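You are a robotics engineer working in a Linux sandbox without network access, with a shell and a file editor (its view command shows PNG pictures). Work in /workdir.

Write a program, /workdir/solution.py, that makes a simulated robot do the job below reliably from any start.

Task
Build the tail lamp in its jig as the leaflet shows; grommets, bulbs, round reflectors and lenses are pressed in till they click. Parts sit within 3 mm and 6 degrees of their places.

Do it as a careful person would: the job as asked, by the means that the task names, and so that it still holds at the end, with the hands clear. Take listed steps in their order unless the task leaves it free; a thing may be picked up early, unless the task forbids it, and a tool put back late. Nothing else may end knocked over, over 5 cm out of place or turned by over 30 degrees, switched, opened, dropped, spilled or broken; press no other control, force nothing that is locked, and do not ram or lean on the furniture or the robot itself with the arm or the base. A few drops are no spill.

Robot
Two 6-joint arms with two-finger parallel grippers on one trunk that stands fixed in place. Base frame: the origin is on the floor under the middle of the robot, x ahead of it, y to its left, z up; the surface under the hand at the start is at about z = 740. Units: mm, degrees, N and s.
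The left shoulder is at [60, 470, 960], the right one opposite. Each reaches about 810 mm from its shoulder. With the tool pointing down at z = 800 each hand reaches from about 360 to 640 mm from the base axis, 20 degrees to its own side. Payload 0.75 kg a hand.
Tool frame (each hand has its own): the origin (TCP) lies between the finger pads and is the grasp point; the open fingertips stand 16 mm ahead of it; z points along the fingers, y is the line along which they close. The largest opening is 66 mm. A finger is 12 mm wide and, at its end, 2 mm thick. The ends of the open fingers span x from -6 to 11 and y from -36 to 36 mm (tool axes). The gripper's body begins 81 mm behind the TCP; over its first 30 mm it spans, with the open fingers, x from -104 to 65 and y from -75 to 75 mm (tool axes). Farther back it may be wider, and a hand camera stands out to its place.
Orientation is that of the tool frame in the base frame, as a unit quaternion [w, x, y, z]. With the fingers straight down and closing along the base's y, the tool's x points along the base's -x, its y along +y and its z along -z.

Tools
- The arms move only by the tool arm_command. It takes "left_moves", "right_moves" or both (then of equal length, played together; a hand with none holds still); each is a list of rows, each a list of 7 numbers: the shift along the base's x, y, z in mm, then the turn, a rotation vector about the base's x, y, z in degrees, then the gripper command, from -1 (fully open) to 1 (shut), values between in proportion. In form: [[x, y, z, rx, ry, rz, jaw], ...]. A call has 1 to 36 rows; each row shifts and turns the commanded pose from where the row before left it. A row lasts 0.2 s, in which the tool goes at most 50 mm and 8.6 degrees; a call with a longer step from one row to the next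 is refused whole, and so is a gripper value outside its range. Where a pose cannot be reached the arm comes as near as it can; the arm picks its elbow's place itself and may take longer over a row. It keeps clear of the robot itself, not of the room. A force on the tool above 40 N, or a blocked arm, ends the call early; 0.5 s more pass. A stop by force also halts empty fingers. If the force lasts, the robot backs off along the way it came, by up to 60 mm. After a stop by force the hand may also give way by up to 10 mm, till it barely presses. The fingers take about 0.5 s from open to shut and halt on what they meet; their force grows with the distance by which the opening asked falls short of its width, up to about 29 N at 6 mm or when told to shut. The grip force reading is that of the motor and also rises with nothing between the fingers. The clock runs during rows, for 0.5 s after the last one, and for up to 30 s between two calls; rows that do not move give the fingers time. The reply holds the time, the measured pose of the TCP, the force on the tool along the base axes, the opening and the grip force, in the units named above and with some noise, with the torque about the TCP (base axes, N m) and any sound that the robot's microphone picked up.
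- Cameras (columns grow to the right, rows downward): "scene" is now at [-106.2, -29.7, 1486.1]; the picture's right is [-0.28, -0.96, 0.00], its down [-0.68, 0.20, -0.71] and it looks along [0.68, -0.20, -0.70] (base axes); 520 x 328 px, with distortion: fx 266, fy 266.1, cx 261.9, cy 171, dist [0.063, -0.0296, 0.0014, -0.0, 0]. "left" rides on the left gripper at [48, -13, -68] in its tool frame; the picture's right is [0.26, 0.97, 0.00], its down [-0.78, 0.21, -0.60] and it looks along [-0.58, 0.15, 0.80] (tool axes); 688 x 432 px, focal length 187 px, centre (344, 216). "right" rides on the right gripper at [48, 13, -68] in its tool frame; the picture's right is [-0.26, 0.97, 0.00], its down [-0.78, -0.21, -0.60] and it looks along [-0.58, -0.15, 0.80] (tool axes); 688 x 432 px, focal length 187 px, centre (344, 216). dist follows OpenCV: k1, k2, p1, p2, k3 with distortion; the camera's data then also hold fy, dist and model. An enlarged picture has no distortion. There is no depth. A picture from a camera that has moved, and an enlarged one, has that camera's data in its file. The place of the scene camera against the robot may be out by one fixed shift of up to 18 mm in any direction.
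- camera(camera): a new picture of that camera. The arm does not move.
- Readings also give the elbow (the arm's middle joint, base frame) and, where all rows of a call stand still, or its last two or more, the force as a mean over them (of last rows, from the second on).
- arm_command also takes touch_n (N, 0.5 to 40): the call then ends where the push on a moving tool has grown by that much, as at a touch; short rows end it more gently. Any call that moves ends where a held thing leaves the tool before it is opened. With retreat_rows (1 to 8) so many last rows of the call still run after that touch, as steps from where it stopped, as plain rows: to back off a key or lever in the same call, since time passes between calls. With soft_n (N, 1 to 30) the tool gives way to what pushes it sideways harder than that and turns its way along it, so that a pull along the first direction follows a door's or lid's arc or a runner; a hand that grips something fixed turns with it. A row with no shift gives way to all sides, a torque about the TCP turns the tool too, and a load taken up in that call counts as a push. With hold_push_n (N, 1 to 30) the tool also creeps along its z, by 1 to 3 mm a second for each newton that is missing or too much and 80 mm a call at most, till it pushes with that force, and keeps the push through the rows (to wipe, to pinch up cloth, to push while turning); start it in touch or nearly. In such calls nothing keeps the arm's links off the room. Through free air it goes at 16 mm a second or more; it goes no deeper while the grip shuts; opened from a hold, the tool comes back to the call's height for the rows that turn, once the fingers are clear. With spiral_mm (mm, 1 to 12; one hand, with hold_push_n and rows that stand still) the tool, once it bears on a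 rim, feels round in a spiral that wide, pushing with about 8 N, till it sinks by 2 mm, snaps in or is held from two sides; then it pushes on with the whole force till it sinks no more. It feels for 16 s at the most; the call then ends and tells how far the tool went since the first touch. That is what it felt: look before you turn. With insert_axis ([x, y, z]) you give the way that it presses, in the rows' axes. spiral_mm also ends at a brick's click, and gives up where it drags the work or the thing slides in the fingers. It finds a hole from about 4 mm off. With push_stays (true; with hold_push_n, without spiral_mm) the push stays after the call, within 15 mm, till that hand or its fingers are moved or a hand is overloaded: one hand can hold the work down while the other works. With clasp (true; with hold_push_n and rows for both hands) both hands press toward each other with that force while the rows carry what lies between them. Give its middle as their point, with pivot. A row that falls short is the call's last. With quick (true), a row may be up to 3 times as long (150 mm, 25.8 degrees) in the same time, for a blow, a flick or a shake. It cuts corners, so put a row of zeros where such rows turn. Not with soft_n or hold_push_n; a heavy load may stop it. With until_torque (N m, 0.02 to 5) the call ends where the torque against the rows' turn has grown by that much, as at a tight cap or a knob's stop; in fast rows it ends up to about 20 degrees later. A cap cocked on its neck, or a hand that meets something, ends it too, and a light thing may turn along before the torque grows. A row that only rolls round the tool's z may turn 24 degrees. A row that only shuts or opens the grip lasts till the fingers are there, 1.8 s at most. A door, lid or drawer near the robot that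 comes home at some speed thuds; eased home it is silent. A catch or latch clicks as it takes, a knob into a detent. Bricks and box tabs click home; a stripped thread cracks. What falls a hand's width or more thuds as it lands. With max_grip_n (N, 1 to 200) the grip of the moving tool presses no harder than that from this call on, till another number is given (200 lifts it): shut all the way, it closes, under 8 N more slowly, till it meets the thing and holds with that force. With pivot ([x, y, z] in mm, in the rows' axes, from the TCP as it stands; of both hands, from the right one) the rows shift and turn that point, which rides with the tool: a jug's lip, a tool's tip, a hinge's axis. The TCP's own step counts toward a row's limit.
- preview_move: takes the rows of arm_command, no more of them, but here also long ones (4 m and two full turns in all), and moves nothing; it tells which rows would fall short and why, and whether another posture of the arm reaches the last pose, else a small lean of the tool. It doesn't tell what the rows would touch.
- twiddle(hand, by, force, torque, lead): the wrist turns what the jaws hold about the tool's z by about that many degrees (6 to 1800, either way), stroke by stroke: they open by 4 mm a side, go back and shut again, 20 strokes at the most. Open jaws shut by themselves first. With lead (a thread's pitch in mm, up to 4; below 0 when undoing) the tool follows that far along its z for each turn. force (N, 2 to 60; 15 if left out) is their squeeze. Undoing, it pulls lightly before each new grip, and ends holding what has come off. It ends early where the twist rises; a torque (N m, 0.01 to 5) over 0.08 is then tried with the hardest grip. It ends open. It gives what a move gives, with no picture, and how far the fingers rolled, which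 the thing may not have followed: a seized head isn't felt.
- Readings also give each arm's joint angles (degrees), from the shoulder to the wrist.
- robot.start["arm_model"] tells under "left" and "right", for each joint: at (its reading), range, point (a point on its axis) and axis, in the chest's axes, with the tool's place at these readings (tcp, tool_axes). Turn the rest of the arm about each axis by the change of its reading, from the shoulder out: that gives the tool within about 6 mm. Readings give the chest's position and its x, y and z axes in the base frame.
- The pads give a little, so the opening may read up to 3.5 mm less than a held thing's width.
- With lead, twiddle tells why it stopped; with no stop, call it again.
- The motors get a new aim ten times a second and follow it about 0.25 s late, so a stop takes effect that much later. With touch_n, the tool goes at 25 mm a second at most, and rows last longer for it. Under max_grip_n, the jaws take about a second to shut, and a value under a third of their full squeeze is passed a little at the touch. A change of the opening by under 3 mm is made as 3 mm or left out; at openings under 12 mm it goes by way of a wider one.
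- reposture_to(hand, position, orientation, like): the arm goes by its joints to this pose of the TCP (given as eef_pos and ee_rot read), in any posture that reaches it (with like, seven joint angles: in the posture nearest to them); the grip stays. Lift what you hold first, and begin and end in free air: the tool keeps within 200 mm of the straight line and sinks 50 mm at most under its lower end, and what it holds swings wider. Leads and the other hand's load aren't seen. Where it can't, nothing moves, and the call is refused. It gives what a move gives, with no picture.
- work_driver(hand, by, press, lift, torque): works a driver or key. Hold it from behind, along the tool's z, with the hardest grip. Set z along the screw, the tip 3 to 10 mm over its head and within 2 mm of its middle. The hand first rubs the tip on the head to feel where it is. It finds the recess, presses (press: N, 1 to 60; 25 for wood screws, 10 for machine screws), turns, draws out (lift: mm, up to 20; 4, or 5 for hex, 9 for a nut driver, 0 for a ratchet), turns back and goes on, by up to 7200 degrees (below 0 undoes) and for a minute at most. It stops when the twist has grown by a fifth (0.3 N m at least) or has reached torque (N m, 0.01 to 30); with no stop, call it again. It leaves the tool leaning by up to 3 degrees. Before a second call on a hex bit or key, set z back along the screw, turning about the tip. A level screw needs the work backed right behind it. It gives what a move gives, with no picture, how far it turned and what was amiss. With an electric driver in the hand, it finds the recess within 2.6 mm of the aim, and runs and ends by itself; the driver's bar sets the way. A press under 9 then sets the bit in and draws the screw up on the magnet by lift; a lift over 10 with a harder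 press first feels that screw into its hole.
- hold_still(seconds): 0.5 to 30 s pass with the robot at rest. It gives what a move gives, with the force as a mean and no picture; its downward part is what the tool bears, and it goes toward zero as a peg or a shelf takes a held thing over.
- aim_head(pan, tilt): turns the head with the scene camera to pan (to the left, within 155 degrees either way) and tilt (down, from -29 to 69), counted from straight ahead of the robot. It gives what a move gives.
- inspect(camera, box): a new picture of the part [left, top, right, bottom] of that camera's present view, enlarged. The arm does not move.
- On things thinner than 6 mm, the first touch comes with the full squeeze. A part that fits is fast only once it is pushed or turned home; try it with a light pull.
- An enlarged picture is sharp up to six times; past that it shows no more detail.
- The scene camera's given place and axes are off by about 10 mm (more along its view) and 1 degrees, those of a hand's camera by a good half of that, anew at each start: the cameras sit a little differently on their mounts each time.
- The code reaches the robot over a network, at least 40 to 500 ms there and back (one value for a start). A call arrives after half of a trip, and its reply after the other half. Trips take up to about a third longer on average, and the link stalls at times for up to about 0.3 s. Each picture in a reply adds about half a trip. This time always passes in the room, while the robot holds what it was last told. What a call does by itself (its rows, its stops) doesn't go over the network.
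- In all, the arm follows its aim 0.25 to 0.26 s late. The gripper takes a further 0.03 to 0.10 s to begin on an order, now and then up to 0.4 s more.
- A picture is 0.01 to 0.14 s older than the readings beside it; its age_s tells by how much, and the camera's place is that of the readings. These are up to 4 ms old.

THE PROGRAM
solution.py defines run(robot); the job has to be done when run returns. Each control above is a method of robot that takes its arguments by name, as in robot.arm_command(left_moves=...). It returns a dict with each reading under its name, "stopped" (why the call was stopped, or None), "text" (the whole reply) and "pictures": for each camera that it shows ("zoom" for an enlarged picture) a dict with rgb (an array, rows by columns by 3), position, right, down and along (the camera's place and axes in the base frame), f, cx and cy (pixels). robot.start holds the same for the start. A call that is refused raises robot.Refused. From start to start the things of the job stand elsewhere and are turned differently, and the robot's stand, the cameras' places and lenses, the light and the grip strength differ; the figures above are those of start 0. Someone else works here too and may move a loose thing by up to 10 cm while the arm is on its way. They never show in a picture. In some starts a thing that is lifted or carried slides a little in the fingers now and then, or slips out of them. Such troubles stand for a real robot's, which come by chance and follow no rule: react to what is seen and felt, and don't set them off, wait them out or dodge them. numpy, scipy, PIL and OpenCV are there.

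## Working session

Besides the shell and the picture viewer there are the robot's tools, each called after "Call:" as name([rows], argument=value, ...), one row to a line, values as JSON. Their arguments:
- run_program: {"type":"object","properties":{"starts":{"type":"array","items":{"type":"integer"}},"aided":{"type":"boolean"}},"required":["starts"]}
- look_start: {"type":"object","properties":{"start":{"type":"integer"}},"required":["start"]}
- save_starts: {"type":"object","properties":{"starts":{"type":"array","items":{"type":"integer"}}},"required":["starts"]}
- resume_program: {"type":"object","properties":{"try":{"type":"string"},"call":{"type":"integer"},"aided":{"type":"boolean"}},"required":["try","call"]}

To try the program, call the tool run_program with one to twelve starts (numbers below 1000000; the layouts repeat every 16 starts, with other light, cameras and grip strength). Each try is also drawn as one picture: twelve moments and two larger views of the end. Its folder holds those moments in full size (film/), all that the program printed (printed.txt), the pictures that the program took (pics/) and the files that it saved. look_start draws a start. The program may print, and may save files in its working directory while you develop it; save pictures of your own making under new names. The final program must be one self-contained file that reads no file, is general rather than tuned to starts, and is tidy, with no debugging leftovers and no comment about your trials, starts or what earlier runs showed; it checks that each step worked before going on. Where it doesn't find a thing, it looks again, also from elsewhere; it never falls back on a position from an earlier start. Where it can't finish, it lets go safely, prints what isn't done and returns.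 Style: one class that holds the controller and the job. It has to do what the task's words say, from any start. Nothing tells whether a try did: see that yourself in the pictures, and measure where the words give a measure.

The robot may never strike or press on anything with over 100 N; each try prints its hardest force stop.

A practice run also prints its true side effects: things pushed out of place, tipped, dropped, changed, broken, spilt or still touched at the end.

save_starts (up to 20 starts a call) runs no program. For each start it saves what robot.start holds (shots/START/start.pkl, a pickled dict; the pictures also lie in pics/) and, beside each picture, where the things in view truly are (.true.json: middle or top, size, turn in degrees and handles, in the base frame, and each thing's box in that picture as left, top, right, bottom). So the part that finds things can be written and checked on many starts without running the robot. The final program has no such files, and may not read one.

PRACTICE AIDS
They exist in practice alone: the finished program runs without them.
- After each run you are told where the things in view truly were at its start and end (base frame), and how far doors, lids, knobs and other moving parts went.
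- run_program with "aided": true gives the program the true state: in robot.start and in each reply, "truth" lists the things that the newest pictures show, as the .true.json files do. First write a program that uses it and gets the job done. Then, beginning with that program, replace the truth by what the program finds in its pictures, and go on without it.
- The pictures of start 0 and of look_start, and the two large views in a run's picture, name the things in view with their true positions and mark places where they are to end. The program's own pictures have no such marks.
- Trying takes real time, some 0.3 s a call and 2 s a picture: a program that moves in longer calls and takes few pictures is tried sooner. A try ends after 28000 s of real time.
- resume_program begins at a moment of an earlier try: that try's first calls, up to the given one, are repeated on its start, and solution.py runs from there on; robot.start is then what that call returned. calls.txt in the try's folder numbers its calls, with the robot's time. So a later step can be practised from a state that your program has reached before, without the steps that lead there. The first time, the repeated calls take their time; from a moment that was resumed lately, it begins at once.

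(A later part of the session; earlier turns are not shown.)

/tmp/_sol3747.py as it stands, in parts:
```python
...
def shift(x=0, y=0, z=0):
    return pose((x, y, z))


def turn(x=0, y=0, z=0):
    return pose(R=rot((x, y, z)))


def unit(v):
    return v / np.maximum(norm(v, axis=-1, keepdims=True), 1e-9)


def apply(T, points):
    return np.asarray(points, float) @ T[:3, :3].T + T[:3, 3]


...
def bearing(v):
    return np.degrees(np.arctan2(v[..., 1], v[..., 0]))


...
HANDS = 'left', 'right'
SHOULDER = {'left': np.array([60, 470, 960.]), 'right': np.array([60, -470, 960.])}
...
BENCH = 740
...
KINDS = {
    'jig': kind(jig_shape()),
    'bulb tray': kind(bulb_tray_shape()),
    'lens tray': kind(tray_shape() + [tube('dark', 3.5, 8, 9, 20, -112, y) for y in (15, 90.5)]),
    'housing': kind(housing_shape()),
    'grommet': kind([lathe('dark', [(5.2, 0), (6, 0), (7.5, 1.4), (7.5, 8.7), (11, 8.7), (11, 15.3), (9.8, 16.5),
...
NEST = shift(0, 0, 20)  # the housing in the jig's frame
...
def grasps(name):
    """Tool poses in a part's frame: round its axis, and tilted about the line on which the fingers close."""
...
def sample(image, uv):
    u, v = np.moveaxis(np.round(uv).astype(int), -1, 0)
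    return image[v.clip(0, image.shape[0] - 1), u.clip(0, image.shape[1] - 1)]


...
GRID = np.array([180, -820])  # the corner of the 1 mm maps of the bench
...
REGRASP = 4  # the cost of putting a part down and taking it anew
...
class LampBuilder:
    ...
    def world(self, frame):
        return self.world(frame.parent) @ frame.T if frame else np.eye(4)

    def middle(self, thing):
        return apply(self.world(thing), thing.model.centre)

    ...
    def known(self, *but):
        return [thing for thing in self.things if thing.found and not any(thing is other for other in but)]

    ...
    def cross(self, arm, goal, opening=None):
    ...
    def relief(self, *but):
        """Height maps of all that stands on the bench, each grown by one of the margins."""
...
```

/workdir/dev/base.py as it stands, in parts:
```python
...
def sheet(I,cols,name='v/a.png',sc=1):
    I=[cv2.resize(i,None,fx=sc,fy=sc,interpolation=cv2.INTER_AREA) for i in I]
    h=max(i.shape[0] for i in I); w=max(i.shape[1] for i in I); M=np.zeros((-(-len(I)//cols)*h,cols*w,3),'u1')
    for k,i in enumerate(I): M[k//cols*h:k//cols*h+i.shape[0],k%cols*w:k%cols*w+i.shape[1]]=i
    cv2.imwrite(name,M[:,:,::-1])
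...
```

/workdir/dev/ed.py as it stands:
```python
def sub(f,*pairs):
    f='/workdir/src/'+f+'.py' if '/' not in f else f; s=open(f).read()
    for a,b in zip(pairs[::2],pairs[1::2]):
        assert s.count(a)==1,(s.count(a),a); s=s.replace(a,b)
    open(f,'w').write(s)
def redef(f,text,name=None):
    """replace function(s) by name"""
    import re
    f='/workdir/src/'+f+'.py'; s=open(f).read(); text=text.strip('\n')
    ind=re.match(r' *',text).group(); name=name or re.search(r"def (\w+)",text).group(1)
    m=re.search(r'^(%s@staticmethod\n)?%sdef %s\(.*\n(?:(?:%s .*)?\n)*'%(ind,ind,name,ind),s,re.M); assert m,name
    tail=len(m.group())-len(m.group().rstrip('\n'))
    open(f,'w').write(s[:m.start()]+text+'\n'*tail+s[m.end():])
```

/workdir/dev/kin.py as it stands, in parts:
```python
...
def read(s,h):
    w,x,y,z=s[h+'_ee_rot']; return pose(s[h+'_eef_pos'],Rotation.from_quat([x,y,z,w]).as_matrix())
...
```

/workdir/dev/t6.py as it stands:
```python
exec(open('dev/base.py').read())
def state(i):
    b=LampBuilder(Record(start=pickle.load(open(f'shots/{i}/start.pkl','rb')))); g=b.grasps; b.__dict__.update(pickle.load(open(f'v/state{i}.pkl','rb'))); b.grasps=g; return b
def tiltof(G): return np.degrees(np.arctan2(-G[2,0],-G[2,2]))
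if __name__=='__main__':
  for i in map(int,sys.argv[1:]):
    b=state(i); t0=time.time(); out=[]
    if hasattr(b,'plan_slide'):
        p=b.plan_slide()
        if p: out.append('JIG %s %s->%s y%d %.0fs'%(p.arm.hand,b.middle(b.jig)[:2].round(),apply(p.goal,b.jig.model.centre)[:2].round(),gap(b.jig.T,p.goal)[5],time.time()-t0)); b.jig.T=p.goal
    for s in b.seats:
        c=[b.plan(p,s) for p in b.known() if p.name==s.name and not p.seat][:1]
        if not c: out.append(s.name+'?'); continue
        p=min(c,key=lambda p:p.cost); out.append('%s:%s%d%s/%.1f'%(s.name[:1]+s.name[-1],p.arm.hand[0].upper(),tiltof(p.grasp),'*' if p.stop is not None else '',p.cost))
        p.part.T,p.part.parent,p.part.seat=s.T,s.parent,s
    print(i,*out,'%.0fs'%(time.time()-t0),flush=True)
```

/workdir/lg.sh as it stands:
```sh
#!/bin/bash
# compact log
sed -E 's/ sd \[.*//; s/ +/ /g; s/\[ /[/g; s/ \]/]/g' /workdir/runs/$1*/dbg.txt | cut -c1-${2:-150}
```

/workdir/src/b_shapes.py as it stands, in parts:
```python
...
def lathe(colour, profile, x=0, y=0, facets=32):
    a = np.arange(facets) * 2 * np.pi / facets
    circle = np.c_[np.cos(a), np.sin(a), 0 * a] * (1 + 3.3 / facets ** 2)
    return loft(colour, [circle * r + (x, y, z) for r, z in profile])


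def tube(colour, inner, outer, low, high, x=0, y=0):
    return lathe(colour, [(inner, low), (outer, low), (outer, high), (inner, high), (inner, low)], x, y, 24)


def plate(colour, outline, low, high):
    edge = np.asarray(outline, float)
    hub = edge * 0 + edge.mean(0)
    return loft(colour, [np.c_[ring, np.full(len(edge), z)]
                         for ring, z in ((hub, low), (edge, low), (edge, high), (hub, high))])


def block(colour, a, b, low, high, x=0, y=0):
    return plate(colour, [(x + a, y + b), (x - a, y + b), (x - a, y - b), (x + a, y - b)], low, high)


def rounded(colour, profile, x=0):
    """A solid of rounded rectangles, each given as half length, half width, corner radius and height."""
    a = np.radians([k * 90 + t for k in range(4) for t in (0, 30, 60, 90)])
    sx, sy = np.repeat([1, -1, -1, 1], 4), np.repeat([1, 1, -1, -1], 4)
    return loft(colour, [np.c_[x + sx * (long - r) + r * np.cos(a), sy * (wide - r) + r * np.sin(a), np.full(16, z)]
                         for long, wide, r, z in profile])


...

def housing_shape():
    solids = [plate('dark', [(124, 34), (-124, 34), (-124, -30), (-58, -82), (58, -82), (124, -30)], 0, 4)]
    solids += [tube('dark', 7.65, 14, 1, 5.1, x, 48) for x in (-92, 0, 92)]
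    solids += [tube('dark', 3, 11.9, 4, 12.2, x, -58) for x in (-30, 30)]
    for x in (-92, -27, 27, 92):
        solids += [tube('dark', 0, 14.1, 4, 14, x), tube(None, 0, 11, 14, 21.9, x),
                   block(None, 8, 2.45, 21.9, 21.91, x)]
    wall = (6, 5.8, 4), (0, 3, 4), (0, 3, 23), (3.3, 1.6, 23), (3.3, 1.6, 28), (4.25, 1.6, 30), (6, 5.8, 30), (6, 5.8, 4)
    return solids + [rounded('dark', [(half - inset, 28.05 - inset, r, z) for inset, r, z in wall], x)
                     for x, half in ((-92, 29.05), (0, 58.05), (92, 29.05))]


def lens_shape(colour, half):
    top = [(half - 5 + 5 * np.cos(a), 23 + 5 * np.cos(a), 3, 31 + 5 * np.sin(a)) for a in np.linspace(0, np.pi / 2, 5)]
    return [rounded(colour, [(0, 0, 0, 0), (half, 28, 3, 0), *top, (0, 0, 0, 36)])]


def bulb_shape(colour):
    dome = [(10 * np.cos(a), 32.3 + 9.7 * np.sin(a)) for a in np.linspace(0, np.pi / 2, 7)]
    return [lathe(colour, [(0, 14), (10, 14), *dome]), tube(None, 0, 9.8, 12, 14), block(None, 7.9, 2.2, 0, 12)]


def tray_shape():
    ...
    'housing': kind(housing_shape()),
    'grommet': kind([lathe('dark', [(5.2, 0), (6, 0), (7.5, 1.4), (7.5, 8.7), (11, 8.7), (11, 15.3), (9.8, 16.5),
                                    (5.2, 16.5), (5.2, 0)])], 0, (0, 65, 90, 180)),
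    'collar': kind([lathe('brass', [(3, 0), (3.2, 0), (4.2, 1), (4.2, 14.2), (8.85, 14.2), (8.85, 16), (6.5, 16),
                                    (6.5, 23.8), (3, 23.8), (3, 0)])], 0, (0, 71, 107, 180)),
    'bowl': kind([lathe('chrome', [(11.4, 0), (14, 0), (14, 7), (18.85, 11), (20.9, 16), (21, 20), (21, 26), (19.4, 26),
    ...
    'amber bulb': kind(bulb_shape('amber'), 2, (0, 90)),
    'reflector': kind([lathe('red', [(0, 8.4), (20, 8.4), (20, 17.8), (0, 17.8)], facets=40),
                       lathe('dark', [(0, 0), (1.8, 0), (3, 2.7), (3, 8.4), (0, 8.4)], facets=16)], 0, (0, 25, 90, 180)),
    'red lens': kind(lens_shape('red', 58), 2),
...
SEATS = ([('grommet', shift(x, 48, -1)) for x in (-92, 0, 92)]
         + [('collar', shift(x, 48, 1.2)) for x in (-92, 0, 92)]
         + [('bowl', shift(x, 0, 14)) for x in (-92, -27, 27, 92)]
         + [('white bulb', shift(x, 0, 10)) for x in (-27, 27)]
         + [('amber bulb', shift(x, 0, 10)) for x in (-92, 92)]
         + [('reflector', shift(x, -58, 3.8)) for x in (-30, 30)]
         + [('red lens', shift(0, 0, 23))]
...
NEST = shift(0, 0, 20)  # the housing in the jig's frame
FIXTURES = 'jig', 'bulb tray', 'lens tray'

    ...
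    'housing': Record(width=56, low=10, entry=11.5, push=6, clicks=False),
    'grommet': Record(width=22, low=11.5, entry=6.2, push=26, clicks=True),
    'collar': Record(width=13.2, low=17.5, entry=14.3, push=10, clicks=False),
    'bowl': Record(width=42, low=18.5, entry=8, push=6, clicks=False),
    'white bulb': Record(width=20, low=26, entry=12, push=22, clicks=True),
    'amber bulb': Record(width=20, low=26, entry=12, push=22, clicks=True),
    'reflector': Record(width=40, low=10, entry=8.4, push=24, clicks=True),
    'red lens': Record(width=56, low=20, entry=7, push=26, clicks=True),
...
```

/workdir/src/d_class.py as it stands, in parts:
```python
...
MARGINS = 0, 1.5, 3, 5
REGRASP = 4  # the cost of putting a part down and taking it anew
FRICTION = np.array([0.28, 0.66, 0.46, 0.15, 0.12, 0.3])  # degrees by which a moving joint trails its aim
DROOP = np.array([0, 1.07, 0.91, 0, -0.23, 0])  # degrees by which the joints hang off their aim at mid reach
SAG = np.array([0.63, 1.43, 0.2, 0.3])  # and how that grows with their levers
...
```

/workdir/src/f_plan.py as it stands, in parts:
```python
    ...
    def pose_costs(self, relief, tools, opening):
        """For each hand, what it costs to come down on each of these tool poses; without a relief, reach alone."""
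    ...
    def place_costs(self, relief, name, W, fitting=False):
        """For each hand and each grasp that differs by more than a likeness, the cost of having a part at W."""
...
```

View /workdir/v/a.png

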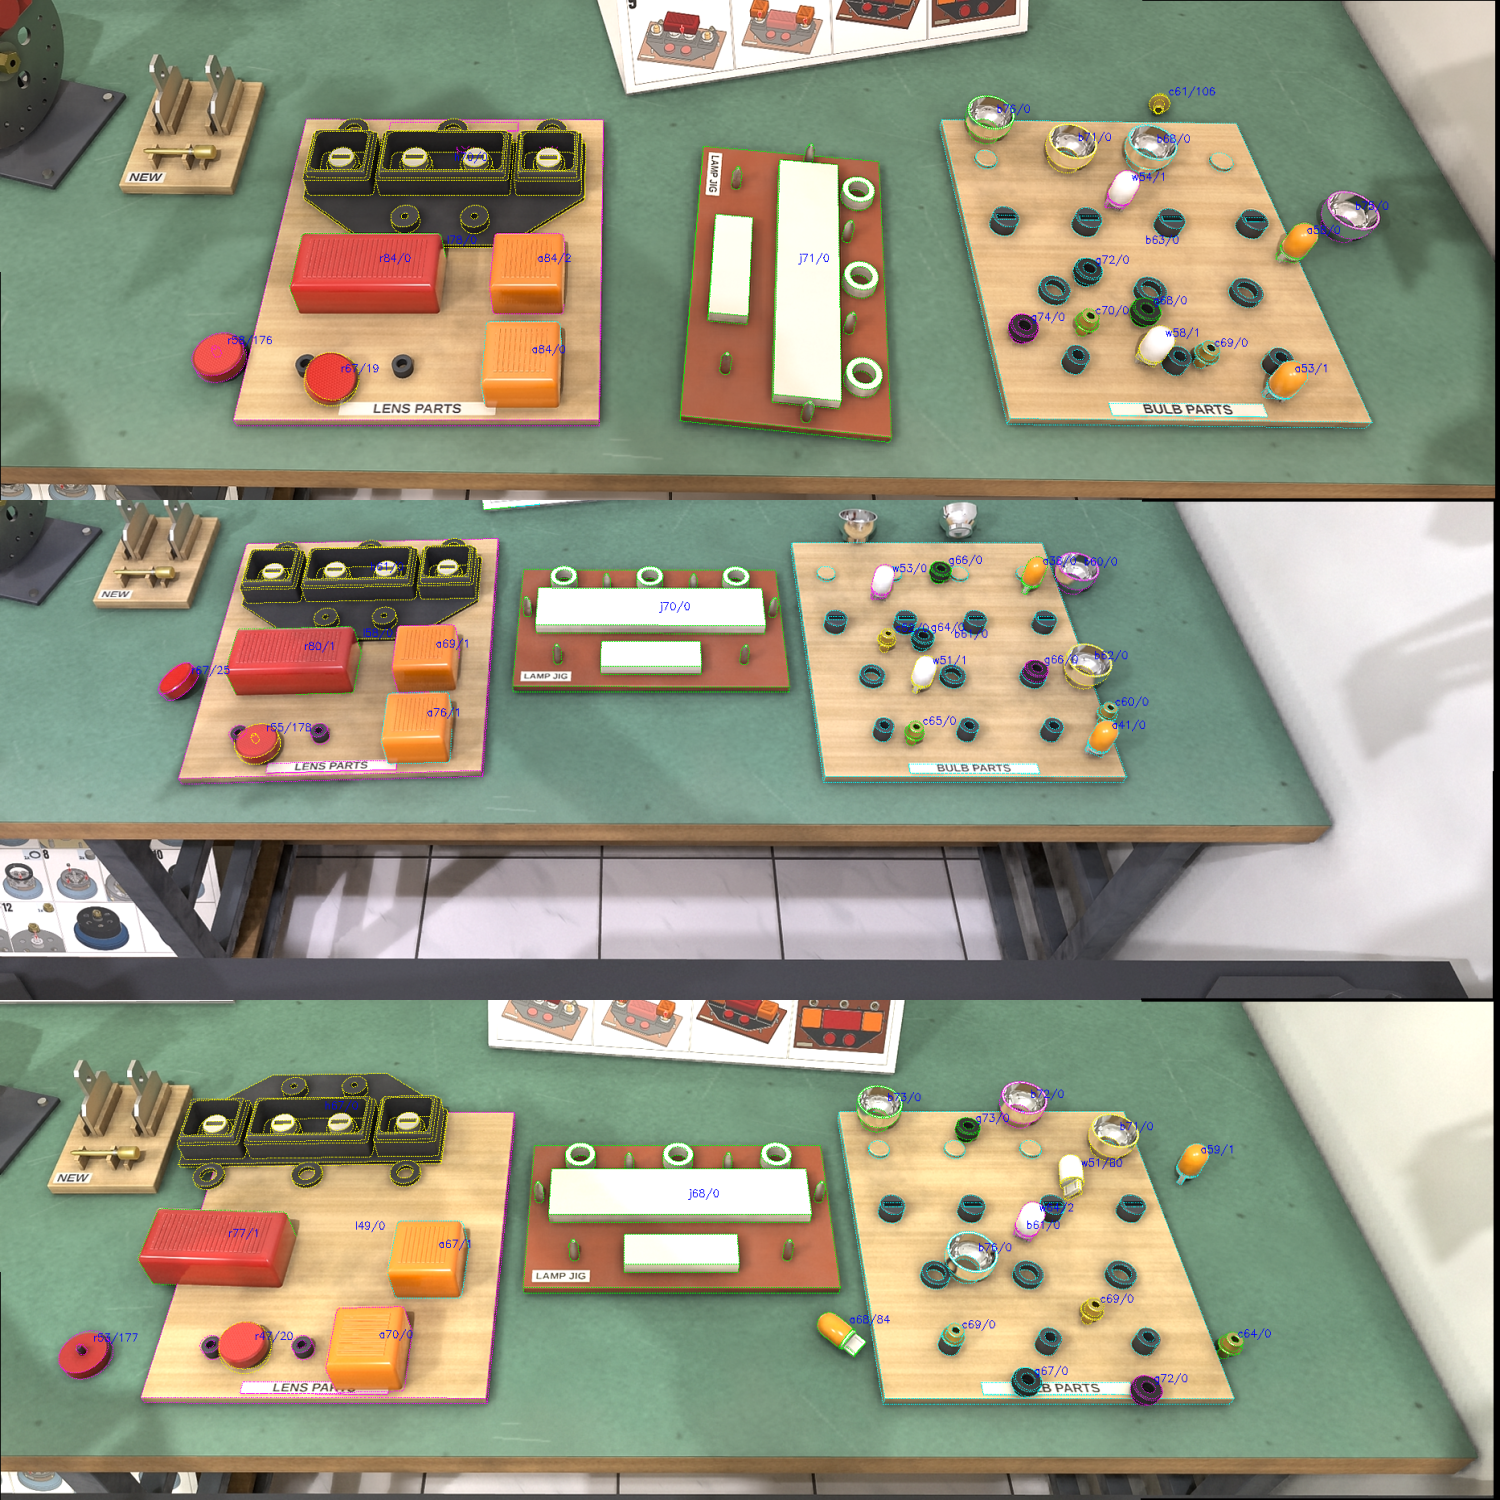

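```bash
cd /workdir && cat > /tmp/e.py <<'E'
exec(open('dev/ed.py').read())
redef('b_shapes','''
def housing_shape():
    solids = [plate('dark', [(124, 34), (-124, 34), (-124, -30), (-58, -82), (58, -82), (124, -30)], 0, 4)]
    ear = (7.7, 0.4), (14, 0.4), (14, 5.4), (13.5, 6), (8.7, 6), (7.7, 5), (7.7, 0.4)
    solids += [lathe('dark', ear, x, 48, 24) for x in (-92, 0, 92)]
    solids += [tube('dark', 3, 12, 4, 12.2, x, -58) for x in (-30, 30)]
    for x in (-92, -27, 27, 92):
        solids += [tube('dark', 0, 14, 4, 14, x), lathe(None, [(0, 14), (11, 14), (11, 21.2), (10.2, 22), (0, 22)], x),
                   block(None, 8.2, 2.7, 22, 22.01, x)]
    wall = (5.9, 5.7, 4), (0, 3, 4), (0, 3, 23), (3.3, 1, 23), (3.3, 1, 28), (4.3, 1, 30), (5.9, 5.7, 30), (5.9, 5.7, 4)
    return solids + [rounded('dark', [(half - inset, 28.05 - inset, r, z) for inset, r, z in wall], x)
                     for x, half in ((-92, 29.05), (0, 58.05), (92, 29.05))]
''')
redef('b_shapes','''
def lens_shape(colour, half):
    top = [(half - 2 + 2 * np.cos(a), 26 + 2 * np.cos(a), 2, 33.6 + 2.4 * np.sin(a)) for a in np.radians([0, 30, 60, 90])]
    return [rounded(colour, [(0, 0, 0, 0), (half, 28, 2, 0), *top, (0, 0, 0, 36)])]
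''')
redef('b_shapes','''
def bulb_shape(colour):
    glass = (0, 14), (8.9, 14), (10, 17.7), (10, 34.9), (8, 39.7), (6, 41), (3, 42), (0, 42)
    return [lathe(colour, glass), tube(None, 0, 8.9, 11.7, 14), block(None, 8, 2.1, 0, 11.7)]
''')
sub('b_shapes',"""[(5.2, 0), (6, 0), (7.5, 1.4), (7.5, 8.7), (11, 8.7), (11, 15.3), (9.8, 16.5),
                                    (5.2, 16.5), (5.2, 0)]""","""[(4.45, 0), (6, 0), (7.6, 1.2), (7.6, 8), (11, 8), (11, 14.7), (9.8, 16),
                                    (5.25, 16), (4.45, 15.2), (4.45, 0)]""",
"""[(3, 0), (3.2, 0), (4.2, 1), (4.2, 14.2), (8.85, 14.2), (8.85, 16), (6.5, 16),
                                    (6.5, 23.8), (3, 23.8), (3, 0)]""","""[(3, 0), (3.2, 0), (4.25, 1.1), (4.25, 14), (9, 14), (9, 16), (6.5, 16),
                                    (6.5, 23.2), (6, 24), (3, 24), (3, 0)]""",
"[(0, 8.4), (20, 8.4), (20, 17.8), (0, 17.8)]","[(0, 8), (19, 8), (19, 17), (18, 18), (0, 18)]",
"[(0, 0), (1.8, 0), (3, 2.7), (3, 8.4), (0, 8.4)]","[(0, 0), (1.7, 0), (2.9, 2.5), (2.9, 8), (0, 8)]",
"shift(x, 48, 1.2)","shift(x, 48, 1)","('white bulb', shift(x, 0, 10))","('white bulb', shift(x, 0, 11))","('amber bulb', shift(x, 0, 10))","('amber bulb', shift(x, 0, 11))",
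"shift(x, -58, 3.8)","shift(x, -58, 4.2)",
"width=22, low=11.5, entry=6.2","width=22, low=11, entry=7","width=13.2, low=17.5, entry=14.3","width=13, low=17.5, entry=14",
"'white bulb': Record(width=20, low=26, entry=12","'white bulb': Record(width=20, low=26, entry=11","'amber bulb': Record(width=20, low=26, entry=12","'amber bulb': Record(width=20, low=26, entry=11",
"width=40, low=10, entry=8.4","width=38, low=10, entry=8")
E
python3 /tmp/e.py; ./lg.sh 019 | head -120
```

```text
PLAN white bulb 0.9209832004971678 right False
 see 210 bulb tray sc 0.66 innov [1.2 -2.2 0.8 -0.6 0.5 0.2]
 rec 210 white bulb sc 0.55 m 0.52 lean 1 moved [-2.1 0.9 0.]
white bulb est-true [2.1 4. -0.1] yaw 154.8/-25.0 tilt 0.9/0
PLAN 0.9226927825174345 right False
 see 212 white bulb sc 0.63 innov [-0.3 3.3 -1.6 2.4 0.1 4.1]
 took 215 pinch [489. -314.9 777.8] F [-0.8, -0.2, 2.8] open 18.4 32.6
 see 219 white bulb sc 0.63 innov [0.7 2.2 0.9 3.8 0.1 -2.1]
 see 219 housing sc 0.73 innov [-0.3 0.1 0.2 -0. -0. 0.1]
 see 221 white bulb sc 0.62 innov [-0.2 -0.1 0.9 1.4 0.6 -1.2]
 see 221 housing sc 0.74 innov [0.1 0.1 0.2 0. -0. 0.]
 low 221 off [-0.3 2.3 18.1] ang 0.8 F [-5. -6. 1.] op 18.4 
STATE 221 t=372
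 hover 224 off [-0.3 0.6 15.7] ang 0.2 F [-5. -4. 0.] op 18.4 
 p3 225 off [-0.3 1.3 8.2] ang 0.7 F [1. 4. 2.] op 18.4 
 p5 226 off [-0.3 1.4 4.9] ang 0.6 F [-4. -3. 2.] op 18.4 
 F8 227 off [-0. 0.9 3.8] ang 0.7 F [3. 4. 8.] op 18.4 
 F12 228 off [0.1 0.4 3.4] ang 1.0 F [-3. 0. 14.] op 18.2 
 !! 229 None ['heard: snap']
 F16 229 off [0.6 -0.8 2.3] ang 1.9 F [-0. 3. 20.] op 18.2 C
 see 231 white bulb sc 0.64 innov [-0.4 1.5 0.4 2.8 1.2 -3.5]
 see 231 housing sc 0.74 innov [0.4 -0.6 -0.1 -0.1 0.2 -0.2]
 seen 231 off [-0. 1.9 1.3] ang 1.6 F [-2. -2. -3.] op 18.2 C
 see 235 housing sc 0.76 innov [-0.1 0. 0.2 0.1 0. -0.1]
 see 235 white bulb sc 0.77 innov [0. 0.6 -0.5 1.9 0.6 -3.5]
 end 235 off [-0.2 1.5 2.4] ang 3.4 F [0. -1. -3.] op 26.1 C
white bulb est-true [1.1 4.2 0.] yaw -1.0/-179.0 tilt 3.4/0
STATE 235 t=388
PLAN reflector 1.2838746663884033 left False
 see 238 lens tray sc 0.94 innov [-0.2 1.2 -0.7 -0. 0.3 0.3]
 rec 238 reflector sc 0.80 m 0.93 lean 0 moved [-1. 0.9 0.2]
reflector est-true [0.4 3.8 -1.2] yaw -2.7/32.0 tilt 0.5/0
PLAN 1.3203494767570036 left False
 see 240 reflector sc 0.90 innov [0.1 -5.5 -1.5 0.1 0.3 -0.1]
 took 245 pinch [341.7 434.8 755.8] F [-0.2, 0.3, -0.4] open 36.5 32.5
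 see 248 reflector sc 0.83 innov [0.8 -0. 0.8 -0.5 -0.5 4.9]
 see 248 housing sc 0.55 innov [1.1 -0.3 -1. 0.3 0.4 -0.4]
 see 254 reflector sc 0.86 innov [-0. 0.1 0.1 -0.1 0.1 0.]
 see 254 housing sc 0.53 innov [0.3 0. 0. 0. -0.2 0.]
 low 254 off [0.1 -0.7 16.2] ang 0.4 F [-4. 7. 1.] op 36.5 
STATE 254 t=428
 hover 257 off [0.8 -0.4 11.7] ang 0.3 F [3. -5. -2.] op 36.5 
 p3 258 off [-0.3 0.7 6.7] ang 0.3 F [0. 0. 7.] op 36.5 
 p5 259 off [-0.3 0.7 6.6] ang 0.3 F [4. -4. 7.] op 36.5 
 p5 260 off [-0.2 0.6 6.5] ang 0.1 F [4. -6. 8.] op 36.5 
 hover 261 off [-0.3 -0.8 10.6] ang 0.2 F [-2. 2. -2.] op 36.5 
 p3 262 off [-0.4 0.6 6.4] ang 0.1 F [1. -3. 6.] op 36.5 
 p5 263 off [-0.2 0.6 6.4] ang 0.1 F [-6. 8. 6.] op 36.5 
 p5 264 off [-0.2 0.6 6.4] ang 0.1 F [-1. 1. 6.] op 36.5 
 hover 267 off [-0.1 1.9 7.9] ang 0.4 F [3. -5. -2.] op 36.5 
 p3 268 off [0.7 -0.1 7.4] ang 0.1 F [-0. 0. 1.] op 36.5 
 p5 269 off [-0.3 0.7 6.3] ang 0.1 F [3. -4. 10.] op 36.5 
 p5 270 off [-0.2 0.5 6.4] ang 0.5 F [-6. 11. 6.] op 36.5 
 hover 273 off [-0.5 0.9 8.9] ang 0.4 F [4. -9. -2.] op 36.5 
 p3 274 off [-0.8 1.2 6.3] ang 0.1 F [5. -7. 5.] op 36.5 
 p5 275 off [-0.8 1.2 6.2] ang 0.4 F [-6. 8. 4.] op 36.5 
 p5 276 off [-0.2 0.7 6.] ang 0.2 F [1. -2. 7.] op 36.5 
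 hover 279 off [0.1 -0.3 11.6] ang 0.2 F [0. -2. 0.] op 36.5 
 p3 280 off [-0.3 1.2 6.] ang 0.1 F [-2. 4. 3.] op 36.5 
 p5 281 off [-0.5 1.6 6.] ang 0.3 F [-2. 5. 5.] op 36.5 
 p5 282 off [-0.5 1.5 6.] ang 0.3 F [-6. 9. 4.] op 36.5 
 hover 283 off [-0.2 -0.7 12.5] ang 0.4 F [4. -6. -3.] op 36.5 
 p3 284 off [-0.1 2. 6.1] ang 0.6 F [-5. 8. 2.] op 36.5 
 p5 285 off [0.1 1.5 6.] ang 0.5 F [2. -2. 8.] op 36.5 
 p5 286 off [-0.1 1.6 6.] ang 0.5 F [4. -6. 4.] op 36.5 
 F8 287 off [-0.1 1.6 6.] ang 0.3 F [4. -6. 10.] op 36.5 
 F12 288 off [-0.3 2. 6.] ang 0.6 F [-4. 4. 11.] op 36.5 
 F16 289 off [-0.2 2.2 6.1] ang 0.7 F [-1. 2. 16.] op 36.5 
 F20 290 off [-0.3 2.3 6.1] ang 0.7 F [-0. -2. 20.] op 36.5 
 F24 291 off [-0.5 3. 6.3] ang 0.9 F [2. -4. 24.] op 36.5 
 F28 292 off [-0.6 3.4 6.1] ang 1.1 F [3. -8. 27.] op 36.5 
 see 294 reflector sc 0.86 innov [-0.1 0. 0.2 -0.2 0.3 -3.6]
 see 294 housing sc 0.66 innov [0.5 -0.3 -0.3 0.1 -0.4 -0.]
 seen 294 off [-1.1 2.4 8.2] ang 0.7 F [-4. 6. -1.] op 36.5 
 see 298 housing sc 0.58 innov [-0.2 -0.3 -0.4 0.1 0.2 -0.1]
 see 298 reflector sc 0.17 innov [-1.5 -1.2 -5.1 -3.7 3.3 -3.9]
 end 298 off [-1.2 2.5 11.9] ang 0.7 F [0. -1. -4.] op 46.4 
reflector est-true [-2.5 -2.2 3.] yaw 39.0/89.0 tilt 0.9/53
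STATE 298 t=483
PLAN amber lens 0.13121953900521727 left False
 see 300 lens tray sc 0.91 innov [1.2 -0.8 0.9 -0.2 -0.2 -0.2]
 see 300 amber lens sc 0.81 innov [0.6 -0.2 -1. -1. -0.1 -0.4]
amber lens est-true [1.9 2.7 -1.8] yaw 10.9/-170.0 tilt 1.6/0
PLAN 0.12944153701836614 left False
 see 302 amber lens sc 0.83 innov [-0.4 0.6 0.2 -0.3 -1. -0.2]
 took 307 pinch [404.4 218.7 772.2] F [-1.2, 0.6, -1.0] open 54.7 33.1
 see 310 amber lens sc 0.74 innov [0.6 0.5 1.9 1.1 -2.2 0.3]
 see 310 housing sc 0.62 innov [0.4 -0.8 -0.1 0. -0.2 -0.1]
 see 314 amber lens sc 0.73 innov [-0.1 -0.1 0.2 -0.3 0. -0.]
 see 314 housing sc 0.61 innov [-0. 0. 0.2 0. 0. 0.1]
 low 314 off [-0.5 0.7 13.4] ang 0.3 F [1. -1. 2.] op 54.7 
STATE 314 t=503
 hover 317 off [-0.5 -0.2 11.1] ang 0.2 F [-3. 8. 0.] op 54.7 
 p3 318 off [-0.6 0.9 1.5] ang 0.3 F [3. -3. 2.] op 54.7 
 p5 319 off [-0.2 0.4 0.7] ang 0.7 F [-3. 8. 6.] op 54.7 
 F8 320 off [-0.2 0.4 0.4] ang 0.7 F [0. 0. 14.] op 54.7 
 F12 321 off [-0.4 0.4 0.2] ang 1.0 F [0. 4. 16.] op 54.7 
 F16 322 off [-0.7 0.4 0.1] ang 1.9 F [2. 2. 20.] op 54.7 
 !! 323 None ['heard: snap']
 F20 323 off [-1.4 0. -1.6] ang 2.5 F [5. 0. 22.] op 55.1 C
 see 325 amber lens sc 0.72 innov [1.3 0.6 1. 1.6 -2.8 -0.3]
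 see 325 housing sc 0.62 innov [-0.1 -0.3 -0.3 -0.3 -0.1 -0.1]
 seen 325 off [0.3 0.5 -1.4] ang 1.0 F [2. -1. -0.] op 55.1 C
 see 329 housing sc 0.57 innov [-0.1 -0.4 0.2 0.1 -0. -0.]
 see 329 amber lens sc 0.93 innov [-0.1 -0.4 0.3 -0.7 0.4 -0.4]
 end 329 off [-0.2 0.1 -0.4] ang 0.6 F [0. -1. -2.] op 61.9 C
amber lens est-true [1.9 2.9 -1.8] yaw -0.1/180.0 tilt 0.3/0
STATE 329 t=521
PLAN red lens 1.088181427252768 left False
 see 331 lens tray sc 0.69 innov [0.4 -0.5 0.5 -0. -0.1 -0.1]
 see 331 red lens sc 0.72 innov [0.6 2. 1.3 -1.3 -0.7 0.6]
red lens est-true [1.3 2.5 -1.2] yaw 91.9/-89.0 tilt 1.3/0
PLAN 1.0796581186784544 left False
 see 333 red lens sc 0.80 innov [-3.3 -1.4 -0.9 -0.6 -0.1 -0.3]
 took 339 pinch [410.4 323.4 772.2] F [-0.4, 0.6, -0.2] open 55.1 32.2
 see 342 red lens sc 0.65 innov [2.8 -1.2 2.3 1.4 -0.1 0.2]
 see 342 housing sc 0.58 innov [-0.7 -0.4 0.2 0.4 0.2 0.2]
 see 345 red lens sc 0.63 innov [1.5 0.4 0.3 -0.8 -0.1 -0.3]
 see 345 housing sc 0.66 innov [0.8 -0.4 0.2 0.7 0.4 -0.4]
 low 345 off [-0.8 -0.3 12.9] ang 0.2 F [2. -4. -0.] op 55.1 
```

```bash
cd /workdir && cat > dev/t15.py <<'E'
exec(open('dev/t6.py').read().split("if __name__")[0])
I=[]
for i in range(16):
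    b=state(i)
    for t in b.things: t.model=KINDS[t.name]
    W=b.world(b.jig); H=b.world(b.housing); print(i,'jig',W[:2,3].round(),round(bearing(W[:,0])),'housing',H[:2,3].round(),round(bearing(H[:,0])))
    r=b.relief()[0]; im=cv2.applyColorMap(((r-740)*5).clip(0,255).astype('u1'),cv2.COLORMAP_TURBO); im[b.bench==0]//=3
    for h in HANDS:
        for R in (585,720): cv2.circle(im,tuple(int(v) for v in (SHOULDER[h][:2]-GRID)[::-1]),R,(255,255,255),1)
    im=im[::-1,::-1][60:,30:1350].copy(); cv2.putText(im,str(i),(10,60),0,2,(255,255,255),3); I.append(im[:,:,::-1])
sheet(I,3,sc=.42)
E
python3 dev/t15.py; cat dev/e5.py | head -30
```

```text
0 jig [ 421. -141.] 174 housing [531. 168.] -90
1 jig [591. -30.] -90 housing [638. 277.] -88
2 jig [421. -75.] -4 housing [595. 200.] -86
3 jig [491. -30.] -90 housing [569. 318.] 91
4 jig [574.  -1.] -14 housing [642. 268.] -90
5 jig [511.  19.] 179 housing [537. 269.] -90
6 jig [491. -30.] -90 housing [538. 269.] -90
7 jig [514. -78.] 175 housing [548. 279.] -86
8 jig [ 430. -151.] -13 housing [499. 194.] -81
9 jig [500. -37.] -1 housing [585. 241.] -97
10 jig [437. -39.] -1 housing [571. 280.] -97
11 jig [542. -42.] 171 housing [662. 285.] 100
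12 jig [ 455. -108.] -168 housing [601. 280.] -8
13 jig [524. -95.] 177 housing [597. 253.] -93
14 jig [487. -95.] 13 housing [604. 168.] -91
15 jig [ 506. -100.] 8 housing [561. 228.] -87
def run(robot):
    x=X(robot); h='right'; np.set_printoptions(precision=2,suppress=True,linewidth=170)
    off=np.array([-0.85,-0.12,0.28,1.32,0.6,3.98])
    C=lambda T: fk(h,ik(h,pose([-2,-1.3,2])@T)-off)
    x.go('left',tool([300,450,1020])); D=[]
    def rec(tag): D.append((tag,x.cmd[h].copy(),{k:v for k,v in x.s.items() if k not in('truth','pictures','text')})); x.rep(h,tag)
    def servo(T,**k):
        x.go(h,T,**k)
        for i in range(2): x.go(h,fk(h,ik(h,x.cmd[h])+.8*(ik(h,T)-ik(h,read(x.s,h)))))
    W=pose([422,-130,740],Rz(174))@pose([0,15,0])
    P=apply(W,[22,0,36])
    x.go(h,C(tool(P+[0,0,60],-6,0)),jaw=-1)
    servo(C(tool(P+[0,0,8],-6,0))); T=C(tool(P+[0,0,-8],-6,0)); servo(T,v=5); rec('grasp'); x.pic(h)
    T=x.cmd[h]; x.go(h,T,jaw=1,wait=3); rec('closed'); print(x.s['text'])
    for d in ([0,10,0],[0,20,0],[0,40,0],[0,70,0],[0,70,15],[0,70,30],[0,70,50]):
        x.go(h,pose(d)@T,v=5,wait=3); rec('drag')
    x.pic(h); x.pic('scene',[200,160,360,260])
    x.go(h,pose([0,60,0])@T,v=5,wait=3); x.go(h,pose([30,60,0])@T@pose(R=Rz(-10)),v=5,w=3,wait=3); rec('turn'); x.go(h,x.cmd[h],jaw=-1,wait=3);  x.go(h,pose([0,60,100])@T)
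```

View /workdir/v/a.png

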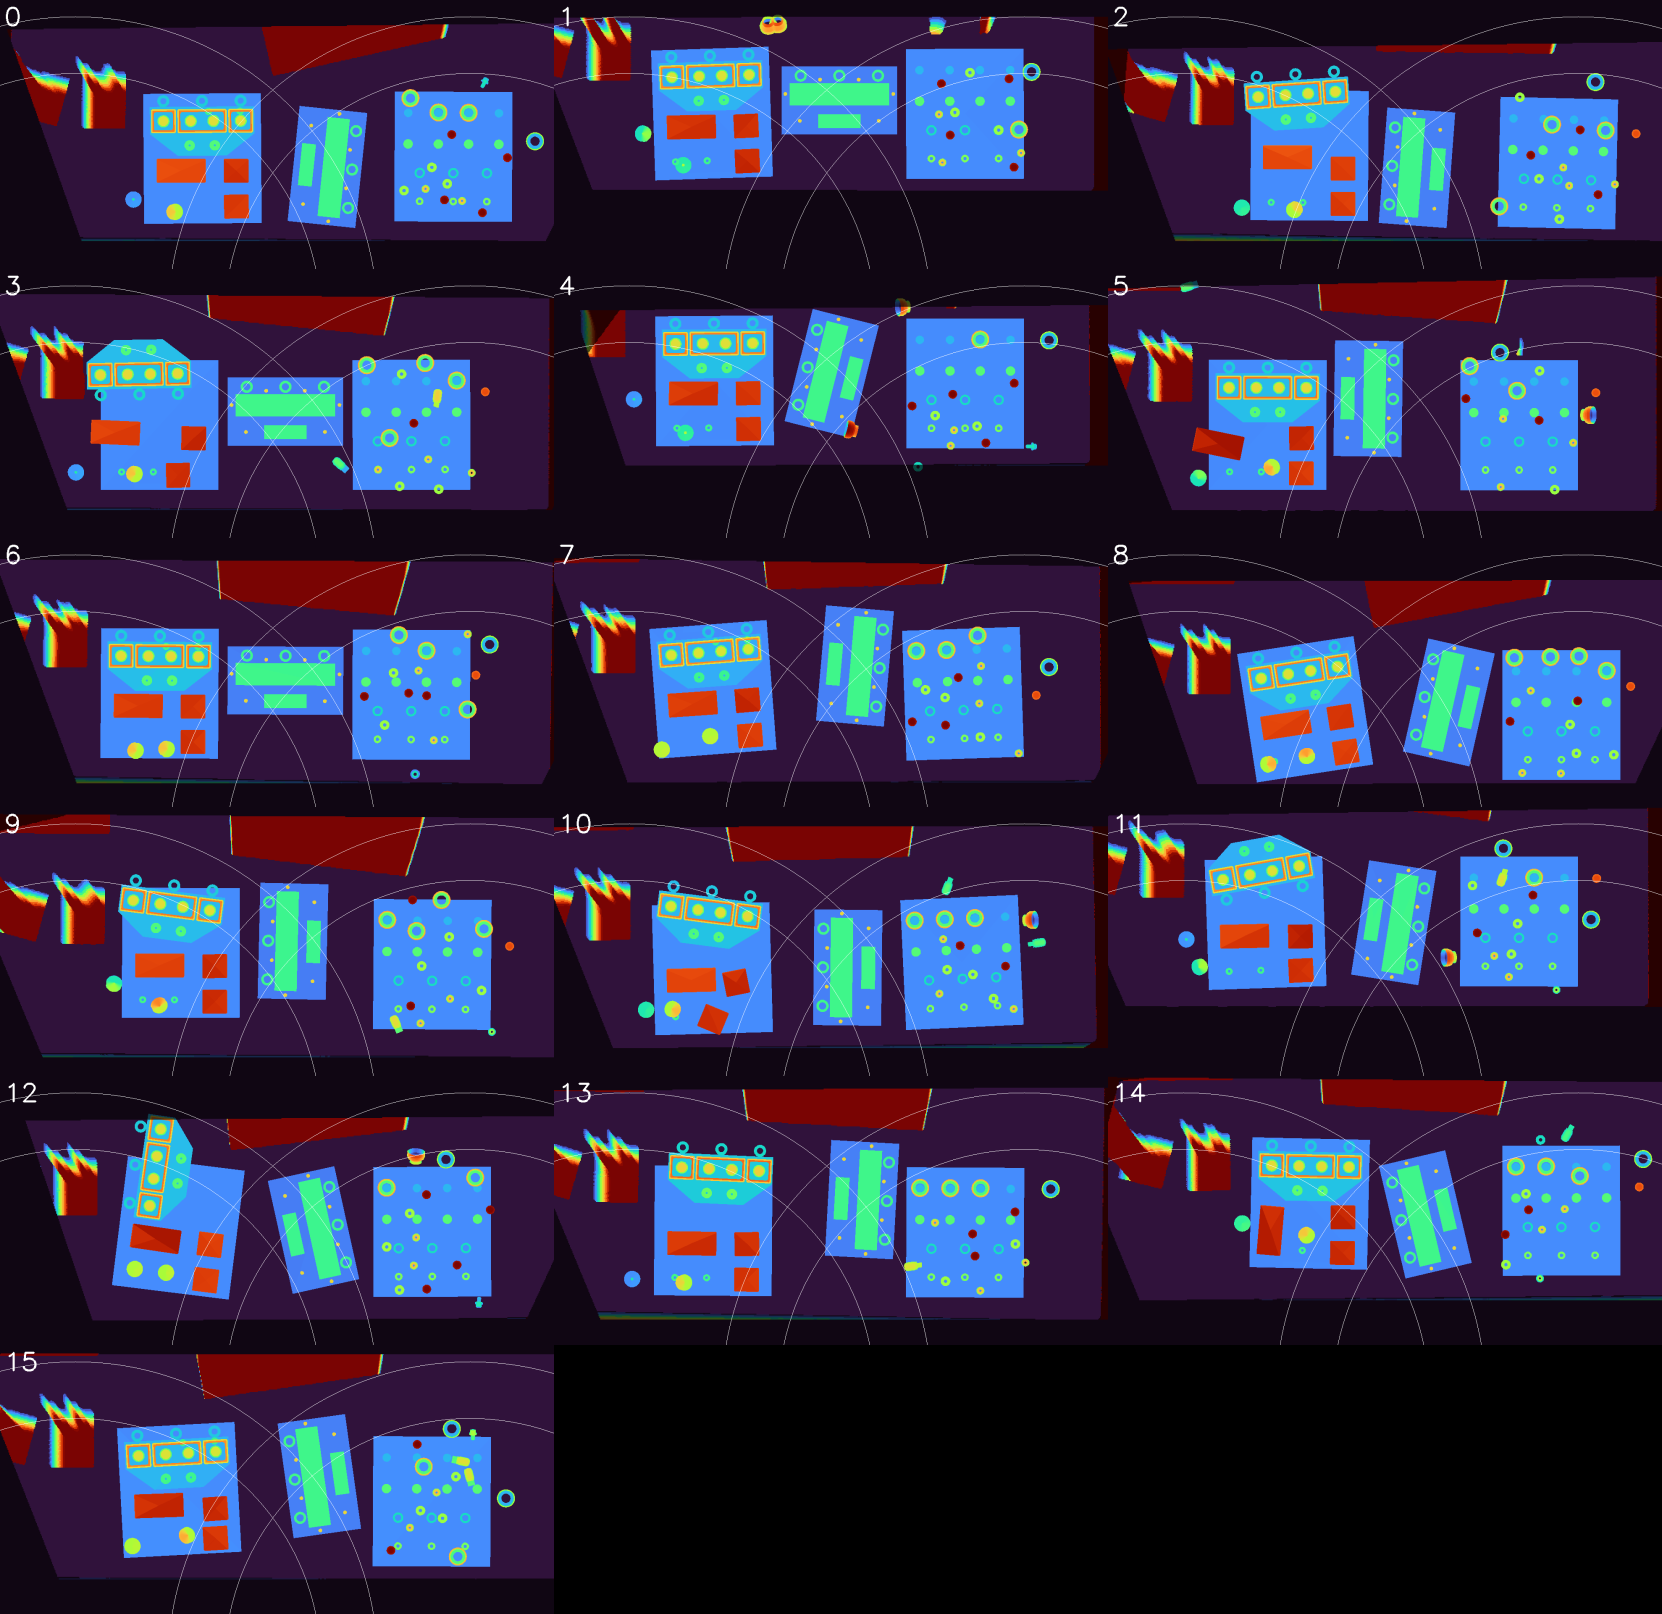

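```bash
cd /workdir && cat >> src/f_plan.py <<'E'
    def reach_cost(self, W):
        """What it would cost to reach all the seats with the jig at W."""
        total = 0
        for seat in self.seats:
            at = W @ NEST if seat.parent is self.jig else W @ NEST @ seat.T
            costs = self.place_costs(None, seat.name, at, True).min((1, 2))
            side = sum(self.middle(part)[1] for part in self.known() if part.name == seat.name)
            costs[int(side > 0)] += 60 if seat.parent is self.jig else REGRASP
            total += min(costs.min(), 60)
        return total

    def plan_slide(self):
        """Where to slide the jig so that both arms reach it well, and by which grasp; None if it may stay."""
        start, relief = self.world(self.jig), self.relief(self.jig)
        room = cv2.distanceTransform(((relief[0] < BENCH + 3) & (self.bench > 0)).astype('u1'), cv2.DIST_L2, 3).T
        low, high = self.jig.model.points.min(0), self.jig.model.points.max(0)
        sole = np.mgrid[low[0]:high[0]:24j, low[1]:high[1]:14j, :1].reshape(3, -1).T
        least, best, goal = min(sample(room, apply(start, sole)[:, :2] - GRID).min() - 1, 15), self.reach_cost(start) - SLIDE, None
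        for x, y, yaw in np.mgrid[-150:1:25, -50:151:25, -20:21:10].reshape(3, -1).T:
            way = [shift(k * x, k * y) @ start @ turn(z=k * yaw) for k in np.linspace(0.2, 1, 5)]
            if abs(yaw) <= np.hypot(x, y) / 6 and all(sample(room, apply(W, sole)[:, :2] - GRID).min() > least for W in way):
                cost = self.reach_cost(way[-1]) + np.hypot(x, y) / 50 + abs(yaw) / 10
                if cost < best:
                    best, goal = cost, way[-1]
        if goal is None:
            return None
        G = np.array([shift(x, y) @ grasp for x, y, _ in JIG_HOLDS for grasp in self.grasps['jig']])
        lever = (start @ G)[:, :3, 3] - self.middle(self.jig)
        costs = (self.pose_costs(self.relief(), start @ G, 0) + self.pose_costs(relief, goal @ G, 66)
                 + abs(np.cross(lever, unit(goal[:3, 3] - start[:3, 3]))[:, 2]) / 15 + norm(lever, axis=1) / 60)
        hand, grasp = np.unravel_index(costs.argmin(), costs.shape)
        return Record(arm=self.arms[HANDS[hand]], grasp=G[grasp], goal=goal, cost=costs.min(), gain=(self.reach_cost(start),self.reach_cost(goal)),
                      width=JIG_HOLDS[grasp * len(JIG_HOLDS) // len(G)][2])

E
cat > /tmp/e.py <<'E'
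exec(open('dev/ed.py').read())
sub('d_class',"REGRASP = 4  # the cost of putting a part down and taking it anew\n","REGRASP = 4  # the cost of putting a part down and taking it anew\nSLIDE = 0  # and that of sliding the jig\n")
sub('b_shapes',"FIXTURES = ","JIG_HOLDS = (-22, 4, 52), (22, 4, 52), (0, -60, 32)  # where its blocks can be gripped, and their widths\nFIXTURES = ")
sub('f_plan',"self.pose_costs(self.relief(), start @ G, 0)","self.pose_costs(relief, start @ G, 66)")
sub('dev/t6.py',"b.grasps=g; return b","b.grasps=g; [setattr(t,'model',KINDS[t.name]) for t in b.things]; return b","'JIG %s %s->%s y%d %.0fs'%(p.arm.hand,","'JIG %s %d w%d c%.1f %s %s->%s y%d %.0fs\\n'%(p.arm.hand,tiltof(p.grasp),p.width,p.cost,np.round(p.gain),")
E
python3 /tmp/e.py; python3 dev/t6.py 0 1 2 3 4 5 6 7 > /tmp/a.txt 2>&1 & cd /workdir; python3 dev/t6.py 8 9 10 11 12 13 14 15 > /tmp/b.txt 2>&1; wait; cat /tmp/a.txt /tmp/b.txt | grep -E 'JIG|Error|line'
```

```text
0 JIG right -7 w32 c0.9 [73. 70.] [ 422. -130.]->[ 422. -105.] y0 0s
1 JIG right 29 w32 c1.6 [164.  16.] [580. -30.]->[480. -30.] y0 0s
4 JIG left -30 w52 c2.9 [218.   5.] [571. -12.]->[421. -12.] y0 8s
5 JIG left -22 w52 c1.2 [17.  2.] [511.  30.]->[411.   5.] y0 1s
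6 JIG right 15 w32 c0.9 [15.  2.] [480. -30.]->[355. -30.] y0 0s
7 JIG right 22 w52 c0.7 [75.  2.] [515. -67.]->[415.   8.] y0 2s
8 JIG right -15 w52 c0.8 [79. 11.] [ 428. -162.]->[405. -87.] y10 1s
9 JIG right -15 w52 c1.2 [27.  4.] [500. -48.]->[400. -23.] y0 1s
10 JIG right 7 w52 c0.7 [11.  5.] [437. -50.]->[412. -25.] y0 1s
11 JIG right -22 w52 c1.6 [133.  19.] [544. -31.]->[519. -31.] y0 0s
12 JIG right -22 w52 c0.7 [74.  7.] [453. -97.]->[405. -47.] y-9 0s
13 JIG right -22 w52 c0.7 [78.  3.] [525. -84.]->[425.  16.] y0 2s
14 JIG right -22 w52 c0.6 [83. 81.] [ 490. -106.]->[ 465. -156.] y0 0s
15 JIG right 7 w52 c0.9 [84.  8.] [ 507. -111.]->[430. -36.] y-9 2s
```

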